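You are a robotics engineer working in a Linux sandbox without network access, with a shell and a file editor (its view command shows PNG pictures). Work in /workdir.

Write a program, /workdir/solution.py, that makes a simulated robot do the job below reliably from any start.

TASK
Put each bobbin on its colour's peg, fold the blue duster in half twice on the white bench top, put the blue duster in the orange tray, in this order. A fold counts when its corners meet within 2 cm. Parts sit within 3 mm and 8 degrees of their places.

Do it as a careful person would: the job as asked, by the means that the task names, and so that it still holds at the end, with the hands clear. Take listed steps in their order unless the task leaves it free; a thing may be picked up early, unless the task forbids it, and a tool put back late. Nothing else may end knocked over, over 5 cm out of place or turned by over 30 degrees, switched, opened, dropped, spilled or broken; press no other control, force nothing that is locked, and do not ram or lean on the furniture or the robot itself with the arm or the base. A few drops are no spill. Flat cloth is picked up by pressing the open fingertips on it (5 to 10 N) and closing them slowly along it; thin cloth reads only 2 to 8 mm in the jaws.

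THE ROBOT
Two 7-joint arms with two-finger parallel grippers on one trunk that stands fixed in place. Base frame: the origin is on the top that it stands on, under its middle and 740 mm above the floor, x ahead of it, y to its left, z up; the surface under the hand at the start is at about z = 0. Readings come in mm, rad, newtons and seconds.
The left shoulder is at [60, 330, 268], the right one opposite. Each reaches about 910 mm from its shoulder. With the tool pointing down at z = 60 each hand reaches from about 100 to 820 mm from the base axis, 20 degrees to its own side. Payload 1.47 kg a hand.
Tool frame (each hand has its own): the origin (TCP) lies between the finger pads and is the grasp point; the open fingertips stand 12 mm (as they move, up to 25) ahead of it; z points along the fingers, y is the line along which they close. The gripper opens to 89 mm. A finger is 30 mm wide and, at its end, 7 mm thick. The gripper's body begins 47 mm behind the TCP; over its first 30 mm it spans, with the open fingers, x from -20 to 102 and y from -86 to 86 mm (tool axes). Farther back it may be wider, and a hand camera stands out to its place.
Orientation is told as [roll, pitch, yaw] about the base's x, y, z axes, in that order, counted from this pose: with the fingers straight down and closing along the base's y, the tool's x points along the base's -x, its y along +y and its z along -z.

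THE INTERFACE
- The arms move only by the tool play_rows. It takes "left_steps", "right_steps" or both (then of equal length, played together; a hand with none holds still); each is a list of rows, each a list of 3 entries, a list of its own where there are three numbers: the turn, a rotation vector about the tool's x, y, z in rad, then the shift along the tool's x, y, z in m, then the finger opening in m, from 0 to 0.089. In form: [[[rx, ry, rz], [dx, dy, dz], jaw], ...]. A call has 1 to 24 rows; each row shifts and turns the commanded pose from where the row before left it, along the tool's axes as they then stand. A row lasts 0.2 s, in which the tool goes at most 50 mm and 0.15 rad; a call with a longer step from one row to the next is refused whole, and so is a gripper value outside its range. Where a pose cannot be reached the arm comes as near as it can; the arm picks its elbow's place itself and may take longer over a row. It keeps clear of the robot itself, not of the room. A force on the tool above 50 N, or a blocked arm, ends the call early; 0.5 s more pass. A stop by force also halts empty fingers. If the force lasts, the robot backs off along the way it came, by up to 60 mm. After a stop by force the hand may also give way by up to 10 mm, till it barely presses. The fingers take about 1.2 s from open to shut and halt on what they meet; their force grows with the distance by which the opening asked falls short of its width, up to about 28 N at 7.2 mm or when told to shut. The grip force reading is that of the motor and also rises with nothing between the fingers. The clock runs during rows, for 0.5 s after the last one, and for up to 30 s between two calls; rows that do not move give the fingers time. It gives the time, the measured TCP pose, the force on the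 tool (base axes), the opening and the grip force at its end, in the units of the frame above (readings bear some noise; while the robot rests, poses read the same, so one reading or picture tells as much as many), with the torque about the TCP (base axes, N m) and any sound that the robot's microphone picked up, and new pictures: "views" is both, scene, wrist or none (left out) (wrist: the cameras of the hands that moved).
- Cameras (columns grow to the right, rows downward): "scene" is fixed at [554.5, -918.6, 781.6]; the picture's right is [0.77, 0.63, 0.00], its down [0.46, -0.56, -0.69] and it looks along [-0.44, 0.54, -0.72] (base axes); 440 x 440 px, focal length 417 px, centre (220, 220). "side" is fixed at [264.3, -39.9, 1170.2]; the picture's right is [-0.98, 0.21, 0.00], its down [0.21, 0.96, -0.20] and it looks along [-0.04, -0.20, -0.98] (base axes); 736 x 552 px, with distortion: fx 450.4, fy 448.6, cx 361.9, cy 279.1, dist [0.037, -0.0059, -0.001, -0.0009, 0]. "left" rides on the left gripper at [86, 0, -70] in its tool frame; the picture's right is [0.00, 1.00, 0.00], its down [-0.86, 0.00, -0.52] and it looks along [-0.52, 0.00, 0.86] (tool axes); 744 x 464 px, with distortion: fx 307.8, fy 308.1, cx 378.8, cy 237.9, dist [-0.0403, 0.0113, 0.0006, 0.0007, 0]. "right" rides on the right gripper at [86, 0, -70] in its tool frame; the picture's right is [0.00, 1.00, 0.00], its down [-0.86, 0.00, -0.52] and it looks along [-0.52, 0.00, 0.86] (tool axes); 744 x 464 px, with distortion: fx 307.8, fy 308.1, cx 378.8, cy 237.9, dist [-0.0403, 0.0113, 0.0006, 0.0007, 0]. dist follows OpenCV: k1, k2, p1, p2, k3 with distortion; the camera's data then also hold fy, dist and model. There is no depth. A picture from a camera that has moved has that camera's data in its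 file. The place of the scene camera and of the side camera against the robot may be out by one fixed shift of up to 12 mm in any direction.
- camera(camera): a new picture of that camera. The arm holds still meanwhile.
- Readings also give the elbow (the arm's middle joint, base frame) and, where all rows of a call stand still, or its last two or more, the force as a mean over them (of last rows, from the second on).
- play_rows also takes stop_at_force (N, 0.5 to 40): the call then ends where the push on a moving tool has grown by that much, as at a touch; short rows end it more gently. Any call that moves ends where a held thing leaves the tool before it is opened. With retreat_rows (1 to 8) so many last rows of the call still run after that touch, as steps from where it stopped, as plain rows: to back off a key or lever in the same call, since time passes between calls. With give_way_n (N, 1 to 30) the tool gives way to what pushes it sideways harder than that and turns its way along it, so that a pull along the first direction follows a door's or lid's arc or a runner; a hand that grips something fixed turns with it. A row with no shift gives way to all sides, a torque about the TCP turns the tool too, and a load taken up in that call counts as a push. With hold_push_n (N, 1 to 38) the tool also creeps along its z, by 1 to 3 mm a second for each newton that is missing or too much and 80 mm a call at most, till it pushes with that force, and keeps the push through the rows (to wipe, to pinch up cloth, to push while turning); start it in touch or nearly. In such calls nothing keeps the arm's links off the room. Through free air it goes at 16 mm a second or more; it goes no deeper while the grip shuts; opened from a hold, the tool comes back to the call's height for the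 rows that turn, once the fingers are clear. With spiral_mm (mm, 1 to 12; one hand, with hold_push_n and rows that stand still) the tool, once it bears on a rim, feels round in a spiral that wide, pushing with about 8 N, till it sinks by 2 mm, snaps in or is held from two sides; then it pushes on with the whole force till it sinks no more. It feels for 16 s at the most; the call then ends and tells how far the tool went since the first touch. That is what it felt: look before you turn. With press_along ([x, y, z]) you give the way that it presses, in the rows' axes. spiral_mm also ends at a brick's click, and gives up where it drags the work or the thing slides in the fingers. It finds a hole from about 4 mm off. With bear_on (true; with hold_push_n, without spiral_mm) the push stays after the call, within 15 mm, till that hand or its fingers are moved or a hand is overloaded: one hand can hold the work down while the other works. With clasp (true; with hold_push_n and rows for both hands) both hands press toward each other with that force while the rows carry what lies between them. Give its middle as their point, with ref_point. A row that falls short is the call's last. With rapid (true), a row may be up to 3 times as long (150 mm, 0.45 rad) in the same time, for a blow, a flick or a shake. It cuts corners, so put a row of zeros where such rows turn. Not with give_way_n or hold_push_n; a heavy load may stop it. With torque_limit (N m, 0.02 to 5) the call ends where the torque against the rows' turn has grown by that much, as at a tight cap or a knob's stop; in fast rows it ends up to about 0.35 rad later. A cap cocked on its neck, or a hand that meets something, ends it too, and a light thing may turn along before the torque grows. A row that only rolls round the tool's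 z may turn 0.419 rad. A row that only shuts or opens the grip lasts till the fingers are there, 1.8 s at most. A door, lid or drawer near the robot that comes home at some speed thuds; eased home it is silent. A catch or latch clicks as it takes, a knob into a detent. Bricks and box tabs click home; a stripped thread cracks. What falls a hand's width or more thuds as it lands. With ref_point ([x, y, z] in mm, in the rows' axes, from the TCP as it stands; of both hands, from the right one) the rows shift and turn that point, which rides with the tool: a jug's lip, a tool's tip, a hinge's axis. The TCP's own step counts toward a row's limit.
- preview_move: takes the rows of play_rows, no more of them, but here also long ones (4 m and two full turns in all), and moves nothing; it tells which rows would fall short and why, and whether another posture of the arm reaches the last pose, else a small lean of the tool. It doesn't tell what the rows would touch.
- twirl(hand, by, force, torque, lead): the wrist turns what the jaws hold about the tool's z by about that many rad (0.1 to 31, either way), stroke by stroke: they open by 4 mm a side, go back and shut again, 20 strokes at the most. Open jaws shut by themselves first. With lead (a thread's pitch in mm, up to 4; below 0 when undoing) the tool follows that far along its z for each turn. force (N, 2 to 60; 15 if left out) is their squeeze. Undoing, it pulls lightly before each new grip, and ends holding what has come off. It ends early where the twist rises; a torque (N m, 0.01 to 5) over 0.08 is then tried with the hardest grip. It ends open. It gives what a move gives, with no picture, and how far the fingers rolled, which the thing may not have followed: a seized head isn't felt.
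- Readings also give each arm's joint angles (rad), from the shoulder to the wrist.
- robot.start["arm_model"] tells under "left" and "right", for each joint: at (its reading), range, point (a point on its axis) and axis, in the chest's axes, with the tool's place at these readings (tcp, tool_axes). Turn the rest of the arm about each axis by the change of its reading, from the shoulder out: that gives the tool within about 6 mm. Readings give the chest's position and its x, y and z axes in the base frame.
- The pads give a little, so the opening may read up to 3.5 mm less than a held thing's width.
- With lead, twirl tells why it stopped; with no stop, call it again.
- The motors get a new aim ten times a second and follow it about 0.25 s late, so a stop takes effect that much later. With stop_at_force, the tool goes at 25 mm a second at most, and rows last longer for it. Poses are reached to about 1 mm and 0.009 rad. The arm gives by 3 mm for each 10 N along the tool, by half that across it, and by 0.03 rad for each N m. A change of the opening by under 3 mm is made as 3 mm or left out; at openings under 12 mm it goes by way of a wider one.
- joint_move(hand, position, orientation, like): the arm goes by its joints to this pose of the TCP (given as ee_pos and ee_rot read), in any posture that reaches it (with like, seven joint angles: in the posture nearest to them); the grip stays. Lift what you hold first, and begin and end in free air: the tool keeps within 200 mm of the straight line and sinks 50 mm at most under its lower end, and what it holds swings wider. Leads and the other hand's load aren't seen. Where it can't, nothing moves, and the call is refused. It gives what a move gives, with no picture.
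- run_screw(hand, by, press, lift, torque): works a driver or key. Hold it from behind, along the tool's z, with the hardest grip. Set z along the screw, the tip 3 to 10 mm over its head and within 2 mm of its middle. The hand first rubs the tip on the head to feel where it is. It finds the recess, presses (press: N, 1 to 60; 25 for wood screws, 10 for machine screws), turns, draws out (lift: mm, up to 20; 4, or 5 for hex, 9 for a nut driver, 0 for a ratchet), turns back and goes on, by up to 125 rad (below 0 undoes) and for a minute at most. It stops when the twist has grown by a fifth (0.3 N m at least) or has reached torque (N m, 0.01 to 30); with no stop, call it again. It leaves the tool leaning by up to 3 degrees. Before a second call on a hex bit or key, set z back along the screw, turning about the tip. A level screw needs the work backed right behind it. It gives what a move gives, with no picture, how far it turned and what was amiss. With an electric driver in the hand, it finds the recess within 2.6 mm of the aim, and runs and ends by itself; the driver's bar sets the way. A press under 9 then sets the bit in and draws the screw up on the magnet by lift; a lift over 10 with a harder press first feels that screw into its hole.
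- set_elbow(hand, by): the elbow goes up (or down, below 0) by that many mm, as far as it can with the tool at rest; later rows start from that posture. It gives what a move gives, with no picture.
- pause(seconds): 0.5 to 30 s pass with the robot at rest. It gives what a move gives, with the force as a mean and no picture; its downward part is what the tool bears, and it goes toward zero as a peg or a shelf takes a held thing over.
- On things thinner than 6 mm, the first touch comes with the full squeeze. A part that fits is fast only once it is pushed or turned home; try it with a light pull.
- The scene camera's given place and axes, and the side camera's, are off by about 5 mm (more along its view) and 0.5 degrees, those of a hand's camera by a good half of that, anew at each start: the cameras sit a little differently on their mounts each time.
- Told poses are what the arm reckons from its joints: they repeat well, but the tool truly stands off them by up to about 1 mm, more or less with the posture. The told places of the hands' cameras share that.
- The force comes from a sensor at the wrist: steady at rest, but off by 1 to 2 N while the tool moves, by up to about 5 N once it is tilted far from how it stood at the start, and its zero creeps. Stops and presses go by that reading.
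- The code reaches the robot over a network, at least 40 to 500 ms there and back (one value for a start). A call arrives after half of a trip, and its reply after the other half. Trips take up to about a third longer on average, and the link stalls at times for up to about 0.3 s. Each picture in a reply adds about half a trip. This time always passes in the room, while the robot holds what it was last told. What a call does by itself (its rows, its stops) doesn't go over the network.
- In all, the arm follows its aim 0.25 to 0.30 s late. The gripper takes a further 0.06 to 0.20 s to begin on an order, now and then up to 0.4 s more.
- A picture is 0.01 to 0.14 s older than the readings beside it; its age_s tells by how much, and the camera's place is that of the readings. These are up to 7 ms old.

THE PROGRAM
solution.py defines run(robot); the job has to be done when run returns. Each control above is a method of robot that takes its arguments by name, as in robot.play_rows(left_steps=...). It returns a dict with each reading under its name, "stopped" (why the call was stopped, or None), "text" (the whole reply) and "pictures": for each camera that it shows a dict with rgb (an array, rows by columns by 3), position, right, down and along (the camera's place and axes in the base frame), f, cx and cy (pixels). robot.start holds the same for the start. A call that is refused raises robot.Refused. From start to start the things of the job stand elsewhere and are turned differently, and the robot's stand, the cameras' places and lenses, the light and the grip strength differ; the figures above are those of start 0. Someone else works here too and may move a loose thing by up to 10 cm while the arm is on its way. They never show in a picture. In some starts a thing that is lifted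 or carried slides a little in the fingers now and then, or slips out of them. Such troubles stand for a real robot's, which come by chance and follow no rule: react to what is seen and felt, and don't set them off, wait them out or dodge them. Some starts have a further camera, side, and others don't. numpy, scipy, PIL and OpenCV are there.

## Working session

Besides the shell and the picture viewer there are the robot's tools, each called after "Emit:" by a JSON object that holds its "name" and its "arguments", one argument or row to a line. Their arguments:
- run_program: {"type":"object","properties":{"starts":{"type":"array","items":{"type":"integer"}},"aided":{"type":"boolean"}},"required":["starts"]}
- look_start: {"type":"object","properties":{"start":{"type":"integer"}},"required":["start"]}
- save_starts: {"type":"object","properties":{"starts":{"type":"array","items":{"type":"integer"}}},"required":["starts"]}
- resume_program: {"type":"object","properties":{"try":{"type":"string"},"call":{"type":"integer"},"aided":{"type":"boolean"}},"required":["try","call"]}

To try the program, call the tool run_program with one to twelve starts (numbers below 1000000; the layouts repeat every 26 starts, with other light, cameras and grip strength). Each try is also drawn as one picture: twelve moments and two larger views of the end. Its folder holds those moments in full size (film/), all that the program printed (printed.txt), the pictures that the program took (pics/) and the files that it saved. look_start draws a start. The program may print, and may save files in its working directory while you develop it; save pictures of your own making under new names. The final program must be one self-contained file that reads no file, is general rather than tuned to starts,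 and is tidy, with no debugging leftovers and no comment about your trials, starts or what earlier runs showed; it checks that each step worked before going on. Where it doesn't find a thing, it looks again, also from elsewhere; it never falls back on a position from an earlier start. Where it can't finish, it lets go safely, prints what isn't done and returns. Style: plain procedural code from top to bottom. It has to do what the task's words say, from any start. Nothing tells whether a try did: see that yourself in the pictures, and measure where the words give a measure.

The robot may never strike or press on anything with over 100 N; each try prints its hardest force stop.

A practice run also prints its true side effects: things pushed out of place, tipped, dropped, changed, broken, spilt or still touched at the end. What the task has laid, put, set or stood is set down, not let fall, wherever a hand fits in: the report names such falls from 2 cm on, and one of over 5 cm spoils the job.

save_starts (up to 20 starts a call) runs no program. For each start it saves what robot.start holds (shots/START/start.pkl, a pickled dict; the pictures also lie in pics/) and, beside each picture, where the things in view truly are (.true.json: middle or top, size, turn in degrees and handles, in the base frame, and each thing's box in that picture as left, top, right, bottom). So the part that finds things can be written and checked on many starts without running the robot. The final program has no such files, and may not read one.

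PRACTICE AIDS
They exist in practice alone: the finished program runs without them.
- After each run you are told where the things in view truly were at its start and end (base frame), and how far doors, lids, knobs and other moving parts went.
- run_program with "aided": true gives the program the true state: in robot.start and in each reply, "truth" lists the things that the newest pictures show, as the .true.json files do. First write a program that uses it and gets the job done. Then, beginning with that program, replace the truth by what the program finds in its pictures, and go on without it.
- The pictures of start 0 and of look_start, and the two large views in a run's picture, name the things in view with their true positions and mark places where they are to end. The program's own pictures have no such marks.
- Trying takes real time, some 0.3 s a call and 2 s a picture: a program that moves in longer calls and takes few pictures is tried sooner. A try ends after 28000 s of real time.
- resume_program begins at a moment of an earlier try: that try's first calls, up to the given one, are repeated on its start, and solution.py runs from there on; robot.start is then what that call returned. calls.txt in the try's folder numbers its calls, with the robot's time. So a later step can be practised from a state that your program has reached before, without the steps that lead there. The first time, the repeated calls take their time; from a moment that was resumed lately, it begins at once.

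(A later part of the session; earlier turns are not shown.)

Emit:
{"name": "run_program", "arguments": {
  "starts": [145,152,158,160,161,163,164,165,166,168,170,174],
  "aided": true
}}

```text
start 145: the program ran to its end; ended at 1189 s after 621 calls; force stops 0; side effects: none; picture: runs/050_start145/film.png
truly, at the start (base frame, mm): bobbin holder middle [37.0, -172.0, 24.0], turned 177.0 degrees; red wire bobbin middle [450.0, -150.0, 23.0], turned 56.0 degrees; white wire bobbin middle [348.0, -174.0, 23.0], turned -65.0 degrees; green wire bobbin middle [463.0, -498.0, 23.0], turned -85.0 degrees; blue wire bobbin middle [262.0, -433.0, 23.0], turned -79.0 degrees; black wire bobbin middle [283.0, -312.0, 23.0], turned -74.0 degrees; yellow wire bobbin middle [371.0, -435.0, 23.0], turned 89.0 degrees; blue duster middle [350.0, 18.0, 22.0], its own corners [[341.0, -5.0, 1.0], [232.0, 32.0, 8.0], [376.0, 26.0, 20.0], [421.0, -102.0, 1.0]], 21% lying open; white bench top top [160.0, -10.0, 0.0], turned 90.0 degrees; cloth tray top [310.0, 375.0, 4.0], turned 90.0 degrees
truly, at the end (base frame, mm): bobbin holder middle [37.0, -172.0, 24.0], turned 177.0 degrees; red wire bobbin middle [106.0, -141.0, 33.0], turned 108.0 degrees; white wire bobbin middle [39.0, -138.0, 33.0], turned -60.0 degrees; green wire bobbin middle [-29.0, -135.0, 33.0], turned 165.0 degrees; blue wire bobbin middle [103.0, -208.0, 33.0], turned 36.0 degrees; black wire bobbin middle [36.0, -205.0, 33.0], turned 23.0 degrees; yellow wire bobbin middle [-32.0, -202.0, 33.0], turned -127.0 degrees; blue duster middle [311.0, -30.0, 3.0], its own corners [[481.0, -236.0, 1.0], [469.0, 135.0, 19.0], [229.0, 162.0, 3.0], [249.0, -202.0, 9.0]], 78% lying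 open; white bench top top [160.0, -10.0, 0.0], turned 90.0 degrees; cloth tray top [310.0, 375.0, 4.0], turned 90.0 degrees; orange tray middle [310.0, 375.0, 14.0], turned 90.0 degrees

start 152: the program ran to its end; ended at 1068 s after 671 calls; force stops 0; side effects: none; picture: runs/050_start152/film.png
truly, at the start (base frame, mm): bobbin holder middle [85.0, -573.0, 24.0], turned -124.0 degrees; red wire bobbin middle [313.0, -521.0, 23.0], turned 109.0 degrees; white wire bobbin middle [447.0, -532.0, 23.0], turned 90.0 degrees; green wire bobbin middle [170.0, -367.0, 23.0], turned -73.0 degrees; blue wire bobbin middle [449.0, -712.0, 23.0], turned -104.0 degrees; black wire bobbin middle [392.0, -593.0, 23.0], turned 82.0 degrees; yellow wire bobbin middle [460.0, -636.0, 23.0], turned -7.0 degrees; blue duster middle [344.0, -152.0, 21.0], its own corners [[330.0, -182.0, 1.0], [218.0, -113.0, 1.0], [418.0, -135.0, 1.0], [458.0, -275.0, 9.0]], 24% lying open; white bench top top [160.0, -210.0, 0.0], turned 90.0 degrees; cloth tray top [310.0, 175.0, 4.0], turned 90.0 degrees; orange tray middle [310.0, 175.0, 14.0], turned 90.0 degrees
truly, at the end (base frame, mm): bobbin holder middle [85.0, -573.0, 24.0], turned -124.0 degrees; red wire bobbin middle [95.0, -497.0, 33.0], turned 70.0 degrees; white wire bobbin middle [56.0, -554.0, 33.0], turned 27.0 degrees; green wire bobbin middle [19.0, -611.0, 33.0], turned -123.0 degrees; blue wire bobbin middle [151.0, -535.0, 33.0], turned -125.0 degrees; black wire bobbin middle [113.0, -592.0, 33.0], turned 11.0 degrees; yellow wire bobbin middle [75.0, -648.0, 33.0], turned -41.0 degrees; blue duster middle [300.0, -267.0, 3.0], its own corners [[261.0, -75.0, 13.0], [198.0, -321.0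, 7.0], [428.0, -400.0, 1.0], [491.0, -103.0, 1.0]], 68% lying open; white bench top top [160.0, -210.0, 0.0], turned 90.0 degrees; cloth tray top [310.0, 175.0, 4.0], turned 90.0 degrees
Done: the bobbins are on their pegs, and the duster lies in the tray, folded twice.

start 158: the program ran to its end; ended at 999 s after 557 calls; force stops 0; side effects: none; picture: runs/050_start158/film.png
truly, at the start (base frame, mm): bobbin holder middle [42.0, -574.0, 24.0], turned 119.0 degrees; red wire bobbin middle [240.0, -597.0, 23.0], turned -92.0 degrees; white wire bobbin middle [372.0, -545.0, 23.0], turned 60.0 degrees; green wire bobbin middle [269.0, -446.0, 23.0], turned -163.0 degrees; blue wire bobbin middle [381.0, -632.0, 23.0], turned 16.0 degrees; black wire bobbin middle [321.0, -782.0, 23.0], turned 26.0 degrees; yellow wire bobbin middle [404.0, -472.0, 23.0], turned -164.0 degrees; blue duster middle [264.0, -238.0, 22.0], its own corners [[248.0, -260.0, 1.0], [156.0, -190.0, 1.0], [355.0, -242.0, 6.0], [337.0, -380.0, 1.0]], 21% lying open; white bench top top [110.0, -260.0, 0.0], turned 90.0 degrees; cloth tray top [260.0, 125.0, 4.0], turned 90.0 degrees; orange tray middle [260.0, 125.0, 14.0], turned 90.0 degrees
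truly, at the end (base frame, mm): bobbin holder middle [42.0, -574.0, 24.0], turned 119.0 degrees; red wire bobbin middle [105.0, -617.0, 33.0], turned -115.0 degrees; white wire bobbin middle [71.0, -558.0, 33.0], turned 37.0 degrees; green wire bobbin middle [38.0, -499.0, 33.0], turned 128.0 degrees; blue wire bobbin middle [46.0, -651.0, 33.0], turned -34.0 degrees; black wire bobbin middle [12.0, -591.0, 33.0], turned -15.0 degrees; yellow wire bobbin middle [-21.0, -532.0, 33.0], turned 101.0 degrees; blue duster middle [263.0, -257.0, 3.0], its own corners [[412.0, -44.0, 7.0], [455.0, -434.0, 4.0], [217.0, -444.0, 3.0], [186.0, -85.0, 3.0]], 76% lying open; white bench top top [110.0, -260.0, 0.0], turned 90.0 degrees; cloth tray top [260.0, 125.0, 4.0], turned 90.0 degrees
Done: the bobbins are on their pegs, and the duster lies in the tray, folded twice.

start 160: the program ran to its end; ended at 1192 s after 732 calls; force stops 0; side effects: none; picture: runs/050_start160/film.png
truly, at the start (base frame, mm): bobbin holder middle [160.0, -516.0, 24.0], turned -129.0 degrees; red wire bobbin middle [328.0, -571.0, 23.0], turned -82.0 degrees; white wire bobbin middle [347.0, -631.0, 23.0], turned -179.0 degrees; green wire bobbin middle [414.0, -568.0, 23.0], turned 57.0 degrees; blue wire bobbin middle [273.0, -268.0, 23.0], turned 21.0 degrees; black wire bobbin middle [392.0, -347.0, 23.0], turned 103.0 degrees; yellow wire bobbin middle [460.0, -298.0, 23.0], turned -175.0 degrees; blue duster middle [353.0, -66.0, 20.0], its own corners [[337.0, -98.0, 1.0], [237.0, -42.0, 1.0], [439.0, -56.0, 1.0], [414.0, -201.0, 5.0]], 24% lying open; white bench top top [160.0, -110.0, 0.0], turned 90.0 degrees; cloth tray top [310.0, 275.0, 4.0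], turned 90.0 degrees
truly, at the end (base frame, mm): bobbin holder middle [160.0, -516.0, 24.0], turned -129.0 degrees; red wire bobbin middle [177.0, -441.0, 33.0], turned -113.0 degrees; white wire bobbin middle [134.0, -494.0, 33.0], turned 179.0 degrees; green wire bobbin middle [91.0, -546.0, 33.0], turned 10.0 degrees; blue wire bobbin middle [229.0, -485.0, 33.0], turned -53.0 degrees; black wire bobbin middle [186.0, -538.0, 33.0], turned 47.0 degrees; yellow wire bobbin middle [143.0, -590.0, 33.0], turned 108.0 degrees; blue duster middle [320.0, 277.0, 8.0], its own corners [[415.0, 180.0, 6.0], [416.0, 182.0, 5.0], [413.0, 188.0, 20.0], [413.0, 192.0, 14.0]], 26% lying open; white bench top top [160.0, -110.0, 0.0], turned 90.0 degrees; cloth tray top [310.0, 275.0, 4.0], turned 90.0 degrees; orange tray middle [310.0, 275.0, 14.0], turned 90.0 degrees
Done: the bobbins are on their pegs, and the duster lies in the tray, folded twice.

start 161: the program ran to its end; ended at 1107 s after 600 calls; force stops 0; side effects: none; picture: runs/050_start161/film.png
truly, at the start (base frame, mm): bobbin holder middle [126.0, -522.0, 24.0], turned -145.0 degrees; red wire bobbin middle [301.0, -405.0, 23.0], turned -169.0 degrees; white wire bobbin middle [376.0, -380.0, 23.0], turned 94.0 degrees; green wire bobbin middle [445.0, -443.0, 23.0], turned 78.0 degrees; blue wire bobbin middle [459.0, -559.0, 23.0], turned -165.0 degrees; black wire bobbin middle [307.0, -549.0, 23.0], turned -34.0 degrees; yellow wire bobbin middle [311.0, -623.0, 23.0], turned 65.0 degrees; blue duster middle [319.0, -166.0, 20.0], its own corners [[309.0, -204.0, 1.0], [209.0, -157.0, 3.0], [372.0, -148.0, 1.0], [393.0, -298.0, 1.0]], 27% lying open; white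 bench top top [160.0, -210.0, 0.0], turned 90.0 degrees; cloth tray top [310.0, 175.0, 4.0], turned 90.0 degrees; orange tray middle [310.0, 175.0, 14.0], turned 90.0 degrees
truly, at the end (base frame, mm): bobbin holder middle [126.0, -521.0, 24.0], turned -145.0 degrees; red wire bobbin middle [163.0, -454.0, 33.0], turned 158.0 degrees; white wire bobbin middle [107.0, -494.0, 33.0], turned 28.0 degrees; green wire bobbin middle [51.0, -533.0, 33.0], turned 2.0 degrees; blue wire bobbin middle [202.0, -510.0, 33.0], turned 173.0 degrees; black wire bobbin middle [146.0, -550.0, 33.0], turned -61.0 degrees; yellow wire bobbin middle [90.0, -589.0, 33.0], turned 30.0 degrees; blue duster middle [344.0, -216.0, 4.0], its own corners [[359.0, -400.0, 21.0], [449.0, -407.0, 19.0], [475.0, -27.0, 1.0], [319.0, -26.0, 30.0]], 52% lying open; white bench top top [160.0, -210.0, 0.0], turned 90.0 degrees; cloth tray top [310.0, 175.0, 4.0], turned 90.0 degrees

start 163: the program ran to its end; ended at 1037 s after 584 calls; force stops 0; side effects: none; picture: runs/050_start163/film.png
truly, at the start (base frame, mm): bobbin holder middle [89.0, -621.0, 24.0], turned -140.0 degrees; red wire bobbin middle [269.0, -486.0, 23.0], turned 5.0 degrees; white wire bobbin middle [331.0, -596.0, 23.0], turned -25.0 degrees; green wire bobbin middle [393.0, -530.0, 23.0], turned 11.0 degrees; blue wire bobbin middle [320.0, -742.0, 23.0], turned -18.0 degrees; black wire bobbin middle [412.0, -442.0, 23.0], turned 98.0 degrees; yellow wire bobbin middle [397.0, -740.0, 23.0], turned -12.0 degrees; blue duster middle [237.0, -260.0, 22.0], its own corners [[225.0, -280.0, 1.0], [135.0, -226.0, 2.0], [280.0, -255.0, 16.0], [265.0, -369.0, 9.0]], 19% lying open;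 white bench top top [110.0, -260.0, 0.0], turned 90.0 degrees; cloth tray top [260.0, 125.0, 4.0], turned 90.0 degrees; orange tray middle [260.0, 125.0, 14.0], turned 90.0 degrees
truly, at the end (base frame, mm): bobbin holder middle [89.0, -621.0, 24.0], turned -140.0 degrees; red wire bobbin middle [119.0, -551.0, 33.0], turned -34.0 degrees; white wire bobbin middle [66.0, -595.0, 33.0], turned -70.0 degrees; green wire bobbin middle [15.0, -639.0, 33.0], turned -57.0 degrees; blue wire bobbin middle [162.0, -603.0, 33.0], turned -45.0 degrees; black wire bobbin middle [110.0, -646.0, 33.0], turned 34.0 degrees; yellow wire bobbin middle [59.0, -691.0, 33.0], turned -52.0 degrees; blue duster middle [268.0, 123.0, 10.0], its own corners [[364.0, 48.0, 23.0], [364.0, 38.0, 22.0], [348.0, 31.0, 17.0], [336.0, 29.0, 21.0]], 25% lying open; white bench top top [110.0, -260.0, 0.0], turned 90.0 degrees; cloth tray top [260.0, 125.0, 4.0], turned 90.0 degrees; orange tray middle [260.0, 125.0, 14.0], turned 90.0 degrees
Done: the bobbins are on their pegs, and the duster lies in the tray, folded twice.

start 164: the program ran to its end; ended at 1179 s after 674 calls; force stops 0; side effects: none; picture: runs/050_start164/film.png
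truly, at the start (base frame, mm): bobbin holder middle [70.0, -502.0, 24.0], turned 153.0 degrees; red wire bobbin middle [388.0, -779.0, 23.0], turned 156.0 degrees; white wire bobbin middle [316.0, -511.0, 23.0], turned 166.0 degrees; green wire bobbin middle [376.0, -682.0, 23.0], turned -179.0 degrees; blue wire bobbin middle [410.0, -429.0, 23.0], turned 35.0 degrees; black wire bobbin middle [271.0, -728.0, 23.0], turned 102.0 degrees; yellow wire bobbin middle [303.0, -629.0, 23.0], turned -130.0 degrees; blue duster middle [299.0, -272.0, 22.0], its own corners [[279.0, -302.0, 1.0], [199.0, -220.0, 1.0], [342.0, -274.0, 33.0], [374.0, -397.0, 1.0]], 21% lying open; white bench top top [110.0, -260.0, 0.0], turned 90.0 degrees; cloth tray top [260.0, 125.0, 4.0], turned 90.0 degrees; orange tray middle [260.0, 125.0, 14.0], turned 90.0 degrees
truly, at the end (base frame, mm): bobbin holder middle [69.0, -503.0, 24.0], turned 153.0 degrees; red wire bobbin middle [145.0, -504.0, 33.0], turned 146.0 degrees; white wire bobbin middle [85.0, -472.0, 33.0], turned 122.0 degrees; green wire bobbin middle [24.0, -441.0, 33.0], turned 122.0 degrees; blue wire bobbin middle [114.0, -564.0, 33.0], turned -26.0 degrees; black wire bobbin middle [54.0, -534.0, 33.0], turned 73.0 degrees; yellow wire bobbin middle [-7.0, -503.0, 33.0], turned 170.0 degrees; blue duster middle [193.0, -330.0, 9.0], its own corners [[170.0, -443.0, 8.0], [182.0, -131.0, 30.0], [209.0, -454.0, 13.0], [381.0, -459.0, 1.0]], 36% lying open; white bench top top [110.0, -260.0, 0.0], turned 90.0 degrees; cloth tray top [260.0, 125.0, 4.0], turned 90.0 degrees
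Done: the bobbins are on their pegs, and the duster lies in the tray, folded twice.

start 165: the program ran to its end; ended at 915 s after 527 calls; force stops 0; side effects: none; picture: runs/050_start165/film.png
truly, at the start (base frame, mm): bobbin holder middle [64.0, -642.0, 24.0], turned 82.0 degrees; red wire bobbin middle [318.0, -804.0, 23.0], turned 108.0 degrees; white wire bobbin middle [279.0, -614.0, 23.0], turned 81.0 degrees; green wire bobbin middle [196.0, -484.0, 23.0], turned -12.0 degrees; blue wire bobbin middle [445.0, -698.0, 23.0], turned -126.0 degrees; black wire bobbin middle [209.0, -621.0, 23.0], turned 84.0 degrees; yellow wire bobbin middle [353.0, -479.0, 23.0], turned 96.0 degrees; blue duster middle [237.0, -256.0, 19.0], its own corners [[209.0, -275.0, 1.0], [154.0, -181.0, 1.0], [303.0, -281.0, 1.0], [219.0, -400.0, 1.0]], 25% lying open; white bench top top [110.0, -260.0, 0.0], turned 90.0 degrees; cloth tray top [260.0, 125.0, 4.0], turned 90.0 degrees; orange tray middle [260.0, 125.0, 14.0], turned 90.0 degrees
truly, at the end (base frame, mm): bobbin holder middle [64.0, -642.0, 24.0], turned 82.0 degrees; red wire bobbin middle [88.0, -715.0, 33.0], turned 84.0 degrees; white wire bobbin middle [98.0, -647.0, 33.0], turned 50.0 degrees; green wire bobbin middle [107.0, -580.0, 33.0], turned -44.0 degrees; blue wire bobbin middle [20.0, -705.0, 33.0], turned -179.0 degrees; black wire bobbin middle [30.0, -637.0, 33.0], turned 22.0 degrees; yellow wire bobbin middle [40.0, -571.0, 33.0], turned 28.0 degrees; blue duster middle [285.0, 120.0, 8.0], its own corners [[380.0, 33.0, 11.0], [386.0, 30.0, 5.0], [384.0, 30.0, 7.0], [377.0, 34.0, 9.0]], 26% lying open; white bench top top [110.0, -260.0, 0.0], turned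 90.0 degrees; cloth tray top [260.0, 125.0, 4.0], turned 90.0 degrees; orange tray middle [260.0, 125.0, 14.0], turned 90.0 degrees
Done: the bobbins are on their pegs, and the duster lies in the tray, folded twice.

start 166: the program ran to its end; ended at 1391 s after 785 calls; force stops 0; side effects: none; picture: runs/050_start166/film.png
truly, at the start (base frame, mm): bobbin holder middle [99.0, -523.0, 24.0], turned 143.0 degrees; red wire bobbin middle [211.0, -331.0, 23.0], turned -127.0 degrees; white wire bobbin middle [402.0, -315.0, 23.0], turned -165.0 degrees; green wire bobbin middle [321.0, -304.0, 23.0], turned 60.0 degrees; blue wire bobbin middle [301.0, -411.0, 23.0], turned -99.0 degrees; black wire bobbin middle [431.0, -456.0, 23.0], turned -1.0 degrees; yellow wire bobbin middle [343.0, -569.0, 23.0], turned -167.0 degrees; blue duster middle [339.0, -68.0, 20.0], its own corners [[311.0, -86.0, 1.0], [261.0, 19.0, 3.0], [400.0, -87.0, 1.0], [354.0, -229.0, 1.0]], 23% lying open; white bench top top [160.0, -110.0, 0.0], turned 90.0 degrees; cloth tray top [310.0, 275.0, 4.0], turned 90.0 degrees
truly, at the end (base frame, mm): bobbin holder middle [99.0, -523.0, 24.0], turned 143.0 degrees; red wire bobbin middle [173.0, -537.0, 33.0], turned 174.0 degrees; white wire bobbin middle [119.0, -496.0, 33.0], turned 122.0 degrees; green wire bobbin middle [65.0, -455.0, 33.0], turned -49.0 degrees; blue wire bobbin middle [133.0, -591.0, 33.0], turned -154.0 degrees; black wire bobbin middle [78.0, -550.0, 33.0], turned -67.0 degrees; yellow wire bobbin middle [24.0, -510.0, 33.0], turned 133.0 degrees; blue duster middle [323.0, 272.0, 8.0], its own corners [[421.0, 186.0, 5.0], [420.0, 184.0, 10.0], [422.0, 185.0, 8.0], [422.0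, 180.0, 6.0]], 26% lying open; white bench top top [160.0, -110.0, 0.0], turned 90.0 degrees; cloth tray top [310.0, 275.0, 4.0], turned 90.0 degrees; orange tray middle [310.0, 275.0, 14.0], turned 90.0 degrees
Done: the bobbins are on their pegs, and the duster lies in the tray, folded twice.

start 168: the program ran to its end; ended at 1047 s after 574 calls; force stops 0; side effects: none; picture: runs/050_start168/film.png
truly, at the start (base frame, mm): bobbin holder middle [18.0, -554.0, 24.0], turned 76.0 degrees; red wire bobbin middle [165.0, -562.0, 23.0], turned 95.0 degrees; white wire bobbin middle [358.0, -445.0, 23.0], turned -105.0 degrees; green wire bobbin middle [354.0, -632.0, 23.0], turned 133.0 degrees; blue wire bobbin middle [166.0, -732.0, 23.0], turned 10.0 degrees; black wire bobbin middle [249.0, -407.0, 23.0], turned 155.0 degrees; yellow wire bobbin middle [367.0, -723.0, 23.0], turned -65.0 degrees; blue duster middle [321.0, -204.0, 22.0], its own corners [[309.0, -240.0, 1.0], [205.0, -161.0, 2.0], [388.0, -187.0, 1.0], [437.0, -312.0, 2.0]], 22% lying open; white bench top top [110.0, -260.0, 0.0], turned 90.0 degrees; cloth tray top [260.0, 125.0, 4.0], turned 90.0 degrees; orange tray middle [260.0, 125.0, 14.0], turned 90.0 degrees
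truly, at the end (base frame, mm): bobbin holder middle [18.0, -554.0, 24.0], turned 76.0 degrees; red wire bobbin middle [34.0, -629.0, 33.0], turned 66.0 degrees; white wire bobbin middle [50.0, -563.0, 33.0], turned -176.0 degrees; green wire bobbin middle [67.0, -496.0, 33.0], turned 92.0 degrees; blue wire bobbin middle [-32.0, -612.0, 33.0], turned -23.0 degrees; black wire bobbin middle [-16.0, -547.0, 33.0], turned 67.0 degrees; yellow wire bobbin middle [1.0, -480.0, 33.0], turned -124.0 degrees; blue duster middle [257.0, -282.0, 4.0], its own corners [[203.0, -107.0, 16.0], [404.0, -103.0, 1.0], [433.0, -482.0, 7.0], [200.0, -422.0, 2.0]], 72% lying open; white bench top top [110.0, -260.0, 0.0], turned 90.0 degrees; cloth tray top [260.0, 125.0, 4.0], turned 90.0 degrees

start 170: the program ran to its end; ended at 1256 s after 885 calls; force stops 0; side effects: none; picture: runs/050_start170/film.png
truly, at the start (base frame, mm): bobbin holder middle [185.0, -574.0, 24.0], turned -92.0 degrees; red wire bobbin middle [357.0, -519.0, 23.0], turned 92.0 degrees; white wire bobbin middle [304.0, -596.0, 23.0], turned -72.0 degrees; green wire bobbin middle [285.0, -744.0, 23.0], turned -40.0 degrees; blue wire bobbin middle [378.0, -658.0, 23.0], turned -31.0 degrees; black wire bobbin middle [454.0, -329.0, 23.0], turned 165.0 degrees; yellow wire bobbin middle [348.0, -381.0, 23.0], turned 54.0 degrees; blue duster middle [322.0, -200.0, 23.0], its own corners [[298.0, -220.0, 1.0], [249.0, -110.0, 2.0], [377.0, -234.0, 10.0], [281.0, -305.0, 12.0]], 20% lying open; white bench top top [160.0, -210.0, 0.0], turned 90.0 degrees; cloth tray top [310.0, 175.0, 4.0], turned 90.0 degrees; orange tray middle [310.0, 175.0, 14.0], turned 90.0 degrees
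truly, at the end (base frame, mm): bobbin holder middle [185.0, -574.0, 24.0], turned -92.0 degrees; red wire bobbin middle [152.0, -506.0, 33.0], turned 62.0 degrees; white wire bobbin middle [150.0, -574.0, 33.0], turned -94.0 degrees; green wire bobbin middle [149.0, -642.0, 33.0], turned -53.0 degrees; blue wire bobbin middle [221.0, -508.0, 33.0], turned -34.0 degrees; black wire bobbin middle [219.0, -576.0, 33.0], turned 110.0 degrees; yellow wire bobbin middle [217.0, -644.0, 33.0], turned 1.0 degrees; blue duster middle [325.0, 174.0, 8.0], its own corners [[420.0, 88.0, 10.0], [416.0, 79.0, 14.0], [419.0, 80.0, 5.0], [419.0, 90.0, 12.0]], 26% lying open; white bench top top [160.0, -210.0, 0.0], turned 90.0 degrees; cloth tray top [310.0, 175.0, 4.0], turned 90.0 degrees
Done: the bobbins are on their pegs, and the duster lies in the tray, folded twice.

start 174: the program ran to its end; ended at 1115 s after 725 calls; force stops 0; side effects: none; picture: runs/050_start174/film.png
truly, at the start (base frame, mm): bobbin holder middle [112.0, -576.0, 24.0], turned 95.0 degrees; red wire bobbin middle [399.0, -450.0, 23.0], turned 13.0 degrees; white wire bobbin middle [475.0, -443.0, 23.0], turned 31.0 degrees; green wire bobbin middle [200.0, -371.0, 23.0], turned -3.0 degrees; blue wire bobbin middle [310.0, -388.0, 23.0], turned 110.0 degrees; black wire bobbin middle [258.0, -312.0, 23.0], turned -180.0 degrees; yellow wire bobbin middle [271.0, -593.0, 23.0], turned 87.0 degrees; blue duster middle [298.0, -154.0, 22.0], its own corners [[285.0, -187.0, 1.0], [196.0, -113.0, 1.0], [356.0, -160.0, 5.0], [346.0, -292.0, 1.0]], 22% lying open; white bench top top [160.0, -210.0, 0.0], turned 90.0 degrees; cloth tray top [310.0, 175.0, 4.0],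 turned 90.0 degrees; orange tray middle [310.0, 175.0, 14.0], turned 90.0 degrees
truly, at the end (base frame, mm): bobbin holder middle [112.0, -576.0, 24.0], turned 95.0 degrees; red wire bobbin middle [152.0, -641.0, 33.0], turned -41.0 degrees; white wire bobbin middle [146.0, -573.0, 33.0], turned -24.0 degrees; green wire bobbin middle [139.0, -505.0, 33.0], turned -7.0 degrees; blue wire bobbin middle [84.0, -646.0, 33.0], turned 37.0 degrees; black wire bobbin middle [78.0, -580.0, 33.0], turned 89.0 degrees; yellow wire bobbin middle [72.0, -512.0, 33.0], turned 53.0 degrees; blue duster middle [324.0, 173.0, 9.0], its own corners [[428.0, 85.0, 10.0], [408.0, 78.0, 6.0], [426.0, 93.0, 10.0], [411.0, 84.0, 8.0]], 25% lying open; white bench top top [160.0, -210.0, 0.0], turned 90.0 degrees; cloth tray top [310.0, 175.0, 4.0], turned 90.0 degrees; orange tray middle [310.0, 175.0, 14.0], turned 90.0 degrees
Done: the bobbins are on their pegs, and the duster lies in the tray, folded twice.
```

```bash
cd /workdir && python3 dev/l5.py 050 | cut -c1-260 | head -150; grep "VERDICT\|END\|flush\|CRASH" runs/050*/log.txt | cut -c1-220
```

```text
== 050_start145
366s c225 0.39 F0 r3:9 H l1:4 T487 r2:4 T354 S
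529s c300 0.83 F0 e(2,3) e(2,14) e(4,19) e(-6,-0) e(2,33) e(-1,-0) scoop[l0:23 r3:9] e(9,3) placed(137,131|411) left(129,141|409)
667s c376 0.54 F0 e(6,4) e(8,-0) scoop[l1:21 r2:24] e(2,1) placed(17,9|394) left(9,6|395)
760s c422 0.53 F1 e(5) e(8) scoop[r1:18] e(2) l1:171 e(2,3) placed(8,5|22) left(7,6|22)
855s c472 0.27
869s c480 0.27 F0 r1:162 H r3:49 H r3:57 H r1:68 H l2:11 T358 r3:28 T323 S
1189s c618 0.78 F0
== 050_start152
224s c170 0.24 F0 r3:13 H l1:12 T488 r0:1 T339 S
358s c247 0.78 F0 e(1,5) e(-4,-1) scoop[l2:23 r3:25] e(14,2) placed(126,131|408) left(133,131|403)
432s c291 0.55 F0 e(14,3) e(8,2) scoop[l1:13 r0:23] e(0,4) placed(129,133|422) left(126,131|421)
508s c336 0.53 F0 e(0,4) e(-3,0) e(2,5) e(-1,2) scoop[l2:15 r3:19] e(1,-0) e(1,-0) e(13,1) placed(6,7|389) left(4,7|391)
618s c407 0.50 F1 e(-0) e(3) scoop[r1:23] e(2) l1:159J e(1,5) placed(4,12|23) left(4,7|22)
697s c456 0.26
707s c464 0.26 F2 e(3,7) e(3,7) scoop[l2:164 r0:24] in tray(2,3|17) left(4,2|15)
787s c515 0.26 F2
796s c523 0.26 l1:130
838s c547 0.16 F0 r1:24 H r3:121 H r2:17 H l0:25 T489 r1:28 T273 S
1068s c671 0.68 F0
== 050_start158
202s c137 0.21 F0 r3:27 H l1:5 T488 r0:5 T331 S
358s c213 0.62 F0 r3:21 H l1:2 T488 r2:22 T333 S
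511s c290 0.74 F0 e(3,9) e(1,7) scoop[l0:23 r3:19] e(9,1) placed(10,22|386) left(9,17|389)
596s c334 0.52 F1 e(9) e(12) scoop[r1:25] e(2) l1:170 e(0,3) placed(22,8|25) left(15,11|24)
682s c382 0.26
694s c390 0.26 F2 e(2,13) e(2,11) e(2,10) scoop[l0:156 r3:18] in tray(12,7|19) left(4,18|18)
794s c449 0.26 F2
804s c457 0.26 l1:133J
847s c481 0.14 F0 r1:29 H l3:4 T459 r2:16 T333 S
998s c557 0.76 F0
== 050_start160
196s c146 0.24 F0 r3:11 H l1:18 T472 r0:5 T330 S
343s c222 0.73 F0 e(4,2) e(4,2) e(-1,-2) e(3,3) e(0,-0) scoop[l2:17 r3:20] e(3,0) e(0,4) placed(7,9|388) left(6,4|391)
465s c298 0.50 F1 e(1) e(3) scoop[r2:22] e(2) l2:166J e(1,6) placed(6,9|17) left(6,4|15)
551s c347 0.26
560s c355 0.26 F2 e(3,6) e(3,5) e(1,5) scoop[l2:164 r2:22] in tray(4,2|14) left(3,3|12)
656s c414 0.25 F2
663s c422 0.25 l1:133J
705s c446 0.15 F0 r1:42 H r0:26 H l2:20 T452 r1:2 T289 S
888s c542 0.64 F0 e(12,1) e(7,-4) e(6,3) e(5,1) e(8,-0) scoop[l3:21 r0:22] e(2,3) e(4,0) placed(7,12|385) left(0,7|386)
1005s c617 0.50 F1 e(4) e(10) scoop[r3:24] e(2) l3:159 e(2,2) placed(2,11|15) left(10,8|16)
1086s c665 0.26
1097s c673 0.26 F2 e(2,4) e(2,2) e(2,3) scoop[l3:164 r3:20] in tray(3,8|13) left(2,4|12)
1192s c732 0.26 F2
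== 050_start161
229s c148 0.27 F0 r3:22 H l1:3 T486 r0:2 T262 S
385s c225 0.36 F0 r3:1 H l1:2 T487 r0:1 T342 S
538s c302 0.77 F0 e(2,12) e(-2,1) scoop[l2:23 r3:14] e(16,3) placed(138,134|413) left(138,141|415)
623s c346 0.54 F0 e(15,3) e(10,3) scoop[l1:13 r0:23] e(0,12) placed(134,144|414) left(133,172|411)
709s c391 0.56 F0 e(3,16) e(-1,0) e(2,13) e(-0,8) scoop[l2:18 r3:15] e(0,-1) e(7,2) placed(125,141|426) left(124,133|423)
823s c456 0.52 F0 r0:1 H l2:2 T487 r3:17 r1:22 T312 S
1010s c550 0.76 F0 e(10,8) e(9,-0) scoop[l3:13 r0:21] e(2,9) e(4,15) placed(97,131|395) left(90,156|403)
1106s c600 0.52 F0
== 050_start163
197s c135 0.19 F0 r3:18 H l0:71 T330 r2:77 T244 S
372s c223 0.38 F0 r3:9 H l1:43 T469 r0:1 T225 S
521s c290 0.57 F0 r3:10 H l1:11 T488 r2:24 T335 S
673s c367 0.80 F0 e(2,9) e(3,10) e(4,7) scoop[l0:22 r3:22] e(10,5) placed(7,14|378) left(1,12|379)
768s c421 0.50 F1 e(5) e(7) scoop[r0:26] e(2) l1:157J e(0,5) placed(14,15|27) left(9,14|35)
856s c469 0.27
868s c477 0.27 F2 e(2,11) e(3,11) e(3,11) scoop[l0:156 r0:21]
936s c516 0.26 F2 e(5,11) e(4,10) e(4,9) scoop[l0:157 r2:19] in tray(8,9|29) left(10,12|34)
1033s c575 0.25 F2
== 050_start164
206s c142 0.21 F0 r3:13 H r1:38 H l3:9 T470 r0:18 T341 S
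402s c241 0.80 F0 e(1,3) e(1,3) e(3,4) e(-0,0) e(1,4) e(0,0) scoop[l2:22 r1:20] e(3,2) e(7,3) placed(7,4|387) left(6,5|390)
530s c324 0.51 F1 e(2) e(7) scoop[r3:22] e(1) l3:168 e(1,5) placed(6,10|22) left(6,10|25)
611s c372 0.26
622s c380 0.26 F2 e(3,12) e(2,12) e(4,11) scoop[l2:154 r0:21] in tray(4,9|22) left(4,6|19)
718s c439 0.26 F2
728s c447 0.26 l3:138
776s c471 0.13 F0
792s c483 0.13 F0 r3:6 H r1:42 H l3:11 T484 r2:42 T258 S
977s c574 0.43 F0 r1:36 H r3:24 H l1:16 T483 r0:7 T324 S
1179s c674 0.36 F0
== 050_start165
192s c134 0.25 F0 r3:30 H r1:5 H l3:31 T485
365s c221 0.69 F0 r1:22 H l3:12 T455 r2:3 T324 S
517s c298 0.79 F0 e(2,6) e(-1,10) scoop[l0:25 r1:8] e(5,3) placed(138,149|411) left(135,158|410)
600s c342 0.51 F0 e(4,3) e(3,5) e(4,4) e(2,6) scoop[l3:15 r2:27] e(0,6) e(2,10) placed(18,10|389) left(9,4|393)
714s c409 0.51 F1 e(2) e(4) scoop[r3:20] e(2) l3:170 e(1,4) placed(10,4|14) left(6,3|8)
799s c457 0.26
811s c465 0.26 F2 e(4,3) e(2,3) e(4,3) scoop[l3:169 r3:20] in tray(4,0|6) left(3,2|10)
912s c524 0.26 F2
== 050_start166
249s c143 0.23 F0 r3:33J H l1:5 T488 r0:5 T335 S
417s c218 0.85 F0 e(-1,-3) e(2,-0) e(-0,-5) e(2,0) e(1,-2) scoop[l2:23 r3:19] e(-2,-1) e(10,5) e(12,5) placed(4,7|388) left(7,6|391)
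572s c298 0.51 F1 e(0) e(3) scoop[r1:20] e(2) l1:167 e(4,3) placed(8,7|11) left(6,7|8)
672s c346 0.26
684s c354 0.26 F2 e(2,4) e(3,3) scoop[l0:161 r0:17] in tray(4,6|7) left(2,5|6)
788s c405 0.26 F2
800s c413 0.26
824s c429 0.26 F0
848s c442 0.26 F0
866s c454 0.26 F0
884s c466 0.26 F0
904s c478 0.26 F0
924s c490 0.26 F0
943s c502 0.26 F0
962s c514 0.26 F0
980s c526 0.26 F0
1000s c538 0.26 F0
1018s c550 0.26 F0
1037s c562 0.26 F0
1058s c574 0.26 F0
1077s c586 0.26 F0
1097s c598 0.26 F0
1117s c610 0.26 F0
1136s c622 0.26 F0
1154s c634 0.26 F0
1173s c646 0.26 F0
1192s c658 0.26 F0
1210s c670 0.26 F0
1228s c682 0.26 F0
1246s c694 0.26 F0
1266s c706 0.26 F0
1285s c718 0.26 F0
1305s c730 0.26 F0
1325s c742 0.26 F0
1343s c754 0.26 F0
1361s c766 0.26 F0
1379s c778 0.26 F0 CRASH
== 050_start168
202s c138 0.22 F0 r3:6 H l1:7 T488 r0:1 T345 S
358s c215 0.77 F0 e(1,3) e(-1,-1) scoop[l2:27 r3:26] e(14,3) placed(116,113|400) left(122,118|407)
441s c259 0.51 F0 e(14,2) e(9,3) e(14,2) e(11,2) scoop[l1:17 r0:22] e(0,1) e(0,1) e(1,4) placed(91,102|399) left(94,101|405)
560s c329 0.52 F0 e(1,5) e(-1,-1) scoop[l2:27 r3:26] e(5,0) placed(11,7|392) left(4,3|393)
642s c373 0.51 F1 e(-0) e(2) scoop[r1:23] e(2) l1:167 e(2,4) placed(4,7|21) left(3,4|20)
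726s c421 0.27
738s c429 0.27 F0 r3:163 H r1:159 H r1:121 H r2:33 H l0:8 T475 r3:18 T308 S
1046s c574 0.72 F0
== 050_start170
171s c134 0.20 F0
184s c145 0.20 F0 r3:47 H r1:4 H l3:5 T487 r2:1 T344 S
361s c245 0.75 F0 e(1,9) e(-0,2) scoop[l0:26 r1:23] e(12,3) placed(8,7|385) left(9,7|387)
438s c291 0.51 F1 e(1) e(3) scoop[r3:23] e(1) l3:167J e(2,6) placed(8,5|20) left(2,4|16)
521s c340 0.26
532s c348 0.26 F2 e(3,6) e(3,7) scoop[l0:162J r2:26]
590s c379 0.26 F2 e(2,6) e(3,8) e(3,8) scoop[l0:163J r2:25]
656s c418 0.26 F2 e(1,5) e(3,7) e(2,7) scoop[l0:164 r2:25] in tray(1,1|14) left(2,3|11)
745s c477 0.26 F2
753s c485 0.26
772s c501 0.26 F0
792s c516 0.26 F0
807s c528 0.26 F0
821s c540 0.26 F0
835s c552 0.26 F0
855s c566 0.26 F0
870s c578 0.26 F0
runs/050_start145/log.txt:[760|1709|c422] VERDICT 1 True pic 108 bench (395, 395)
runs/050_start145/log.txt:[855|2042|c472] flush 17.75 190.45
runs/050_start145/log.txt:[869|2060|c480] VERDICT 1 False pic 123 bench (22, 23)
runs/050_start152/log.txt:[618|1448|c407] VERDICT 1 True pic 119 bench (391, 392)
runs/050_start152/log.txt:[697|1727|c456] flush 11.97 192.00
runs/050_start152/log.txt:[707|1739|c464] VERDICT 2 True pic 134 bench (22, 23)
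runs/050_start152/log.txt:[787|2050|c515] VERDICT 2 True pic 150 tray (15, 18)
runs/050_start152/log.txt:[790|2055|c518] END (15, 18)
runs/050_start158/log.txt:[596|1538|c334] VERDICT 1 True pic 90 bench (389, 389)
runs/050_start158/log.txt:[682|1855|c382] flush 14.90 184.93
runs/050_start158/log.txt:[694|1871|c390] VERDICT 2 True pic 105 bench (24, 27)
runs/050_start158/log.txt:[794|2272|c449] VERDICT 2 True pic 124 tray (18, 26)
runs/050_start158/log.txt:[798|2276|c452] END (18, 26)
runs/050_start160/log.txt:[465|1042|c298] VERDICT 1 True pic 86 bench (391, 391)
runs/050_start160/log.txt:[551|1385|c347] flush 10.31 189.98
runs/050_start160/log.txt:[560|1396|c355] VERDICT 2 True pic 101 bench (15, 15)
runs/050_start160/log.txt:[656|1723|c414] VERDICT 2 True pic 120 tray (12, 12)
runs/050_start160/log.txt:[658|1727|c417] END (12, 12)
runs/050_start160/log.txt:[1005|3282|c617] VERDICT 1 True pic 175 bench (386, 386)
runs/050_start160/log.txt:[1086|3663|c665] flush 11.10 191.15
runs/050_start160/log.txt:[1097|3676|c673] VERDICT 2 True pic 190 bench (16, 31)
runs/050_start160/log.txt:[1192|4003|c732] VERDICT 2 True pic 209 tray (12, 16)
runs/050_start163/log.txt:[768|2394|c421] VERDICT 1 True pic 109 bench (379, 379)
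runs/050_start163/log.txt:[856|2726|c469] flush 13.25 186.63
runs/050_start163/log.txt:[868|2738|c477] VERDICT 2 True pic 124 bench (35, 37)
runs/050_start163/log.txt:[936|2972|c516] VERDICT 2 True pic 136 bench (36, 38)
runs/050_start163/log.txt:[1033|3452|c575] VERDICT 2 True pic 155 tray (34, 34)
runs/050_start163/log.txt:[1037|3458|c578] END (34, 34)
runs/050_start164/log.txt:[530|1243|c324] VERDICT 1 True pic 90 bench (390, 390)
runs/050_start164/log.txt:[611|1492|c372] flush 14.20 186.29
runs/050_start164/log.txt:[622|1503|c380] VERDICT 2 True pic 105 bench (25, 25)
runs/050_start164/log.txt:[718|1853|c439] VERDICT 2 True pic 124 tray (19, 22)
runs/050_start164/log.txt:[722|1857|c442] END (19, 22)
runs/050_start165/log.txt:[714|1854|c409] VERDICT 1 True pic 115 bench (393, 393)
runs/050_start165/log.txt:[799|2212|c457] flush 7.58 193.25
runs/050_start165/log.txt:[811|2225|c465] VERDICT 2 True pic 130 bench (8, 10)
runs/050_start165/log.txt:[912|2625|c524] VERDICT 2 True pic 149 tray (10, 11)
runs/050_start165/log.txt:[915|2630|c527] END (10, 11)
runs/050_start166/log.txt:[572|1251|c298] VERDICT 1 True pic 86 bench (391, 391)
runs/050_start166/log.txt:[672|1647|c346] flush 6.78 194.45
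runs/050_start166/log.txt:[684|1666|c354] VERDICT 2 True pic 101 bench (8, 8)
runs/050_start166/log.txt:[788|2066|c405] VERDICT 2 True pic 117 tray (6, 6)
runs/050_start166/log.txt:[791|2072|c408] END (6, 6)
runs/050_start166/log.txt:[1391|2831|c785] CRASH Traceback (most recent call last):
runs/050_start168/log.txt:[642|1569|c373] VERDICT 1 True pic 111 bench (393, 393)
runs/050_start168/log.txt:[726|1930|c421] flush 16.79 186.51
runs/050_start168/log.txt:[738|1945|c429] VERDICT 1 False pic 126 bench (20, 20)
runs/050_start170/log.txt:[438|968|c291] VERDICT 1 True pic 77 bench (387, 387)
runs/050_start170/log.txt:[521|1298|c340] flush 13.76 185.81
runs/050_start170/log.txt:[532|1310|c348] VERDICT 2 True pic 92 bench (16, 17)
runs/050_start170/log.txt:[590|1455|c379] VERDICT 2 True pic 101 bench (23, 25)
runs/050_start170/log.txt:[656|1647|c418] VERDICT 2 True pic 113 bench (19, 21)
runs/050_start170/log.txt:[745|1969|c477] VERDICT 2 True pic 132 tray (11, 12)
runs/050_start170/log.txt:[748|1973|c480] END (11, 12)
runs/050_start170/log.txt:[1256|2640|c885] CRASH Traceback (most recent call last):
runs/050_start174/log.txt:[397|793|c267] VERDICT 1 True pic 74 bench (387, 387)
runs/050_start174/log.txt:[479|1104|c316] flush 5.08 192.40
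runs/050_start174/log.txt:[490|1117|c324] VERDICT 2 True pic 89 bench (6, 19)
runs/050_start174/log.txt:[568|1397|c375] VERDICT 2 True pic 105 tray (7, 28)
runs/050_start174/log.txt:[571|1400|c378] END (7, 28)
runs/050_start174/log.txt:[937|2687|c606] VERDICT 1 True pic 174 bench (389, 389)
runs/050_start174/log.txt:[1016|3012|c655] flush 11.80 187.39
runs/050_start174/log.txt:[1025|3025|c663] VERDICT 2 True pic 189 bench (30, 30)
runs/050_start174/log.txt:[1112|3422|c722] VERDICT 2 True pic 208 tray (23, 24)
runs/050_start174/log.txt:[1115|3427|c725] END (23, 24)
```

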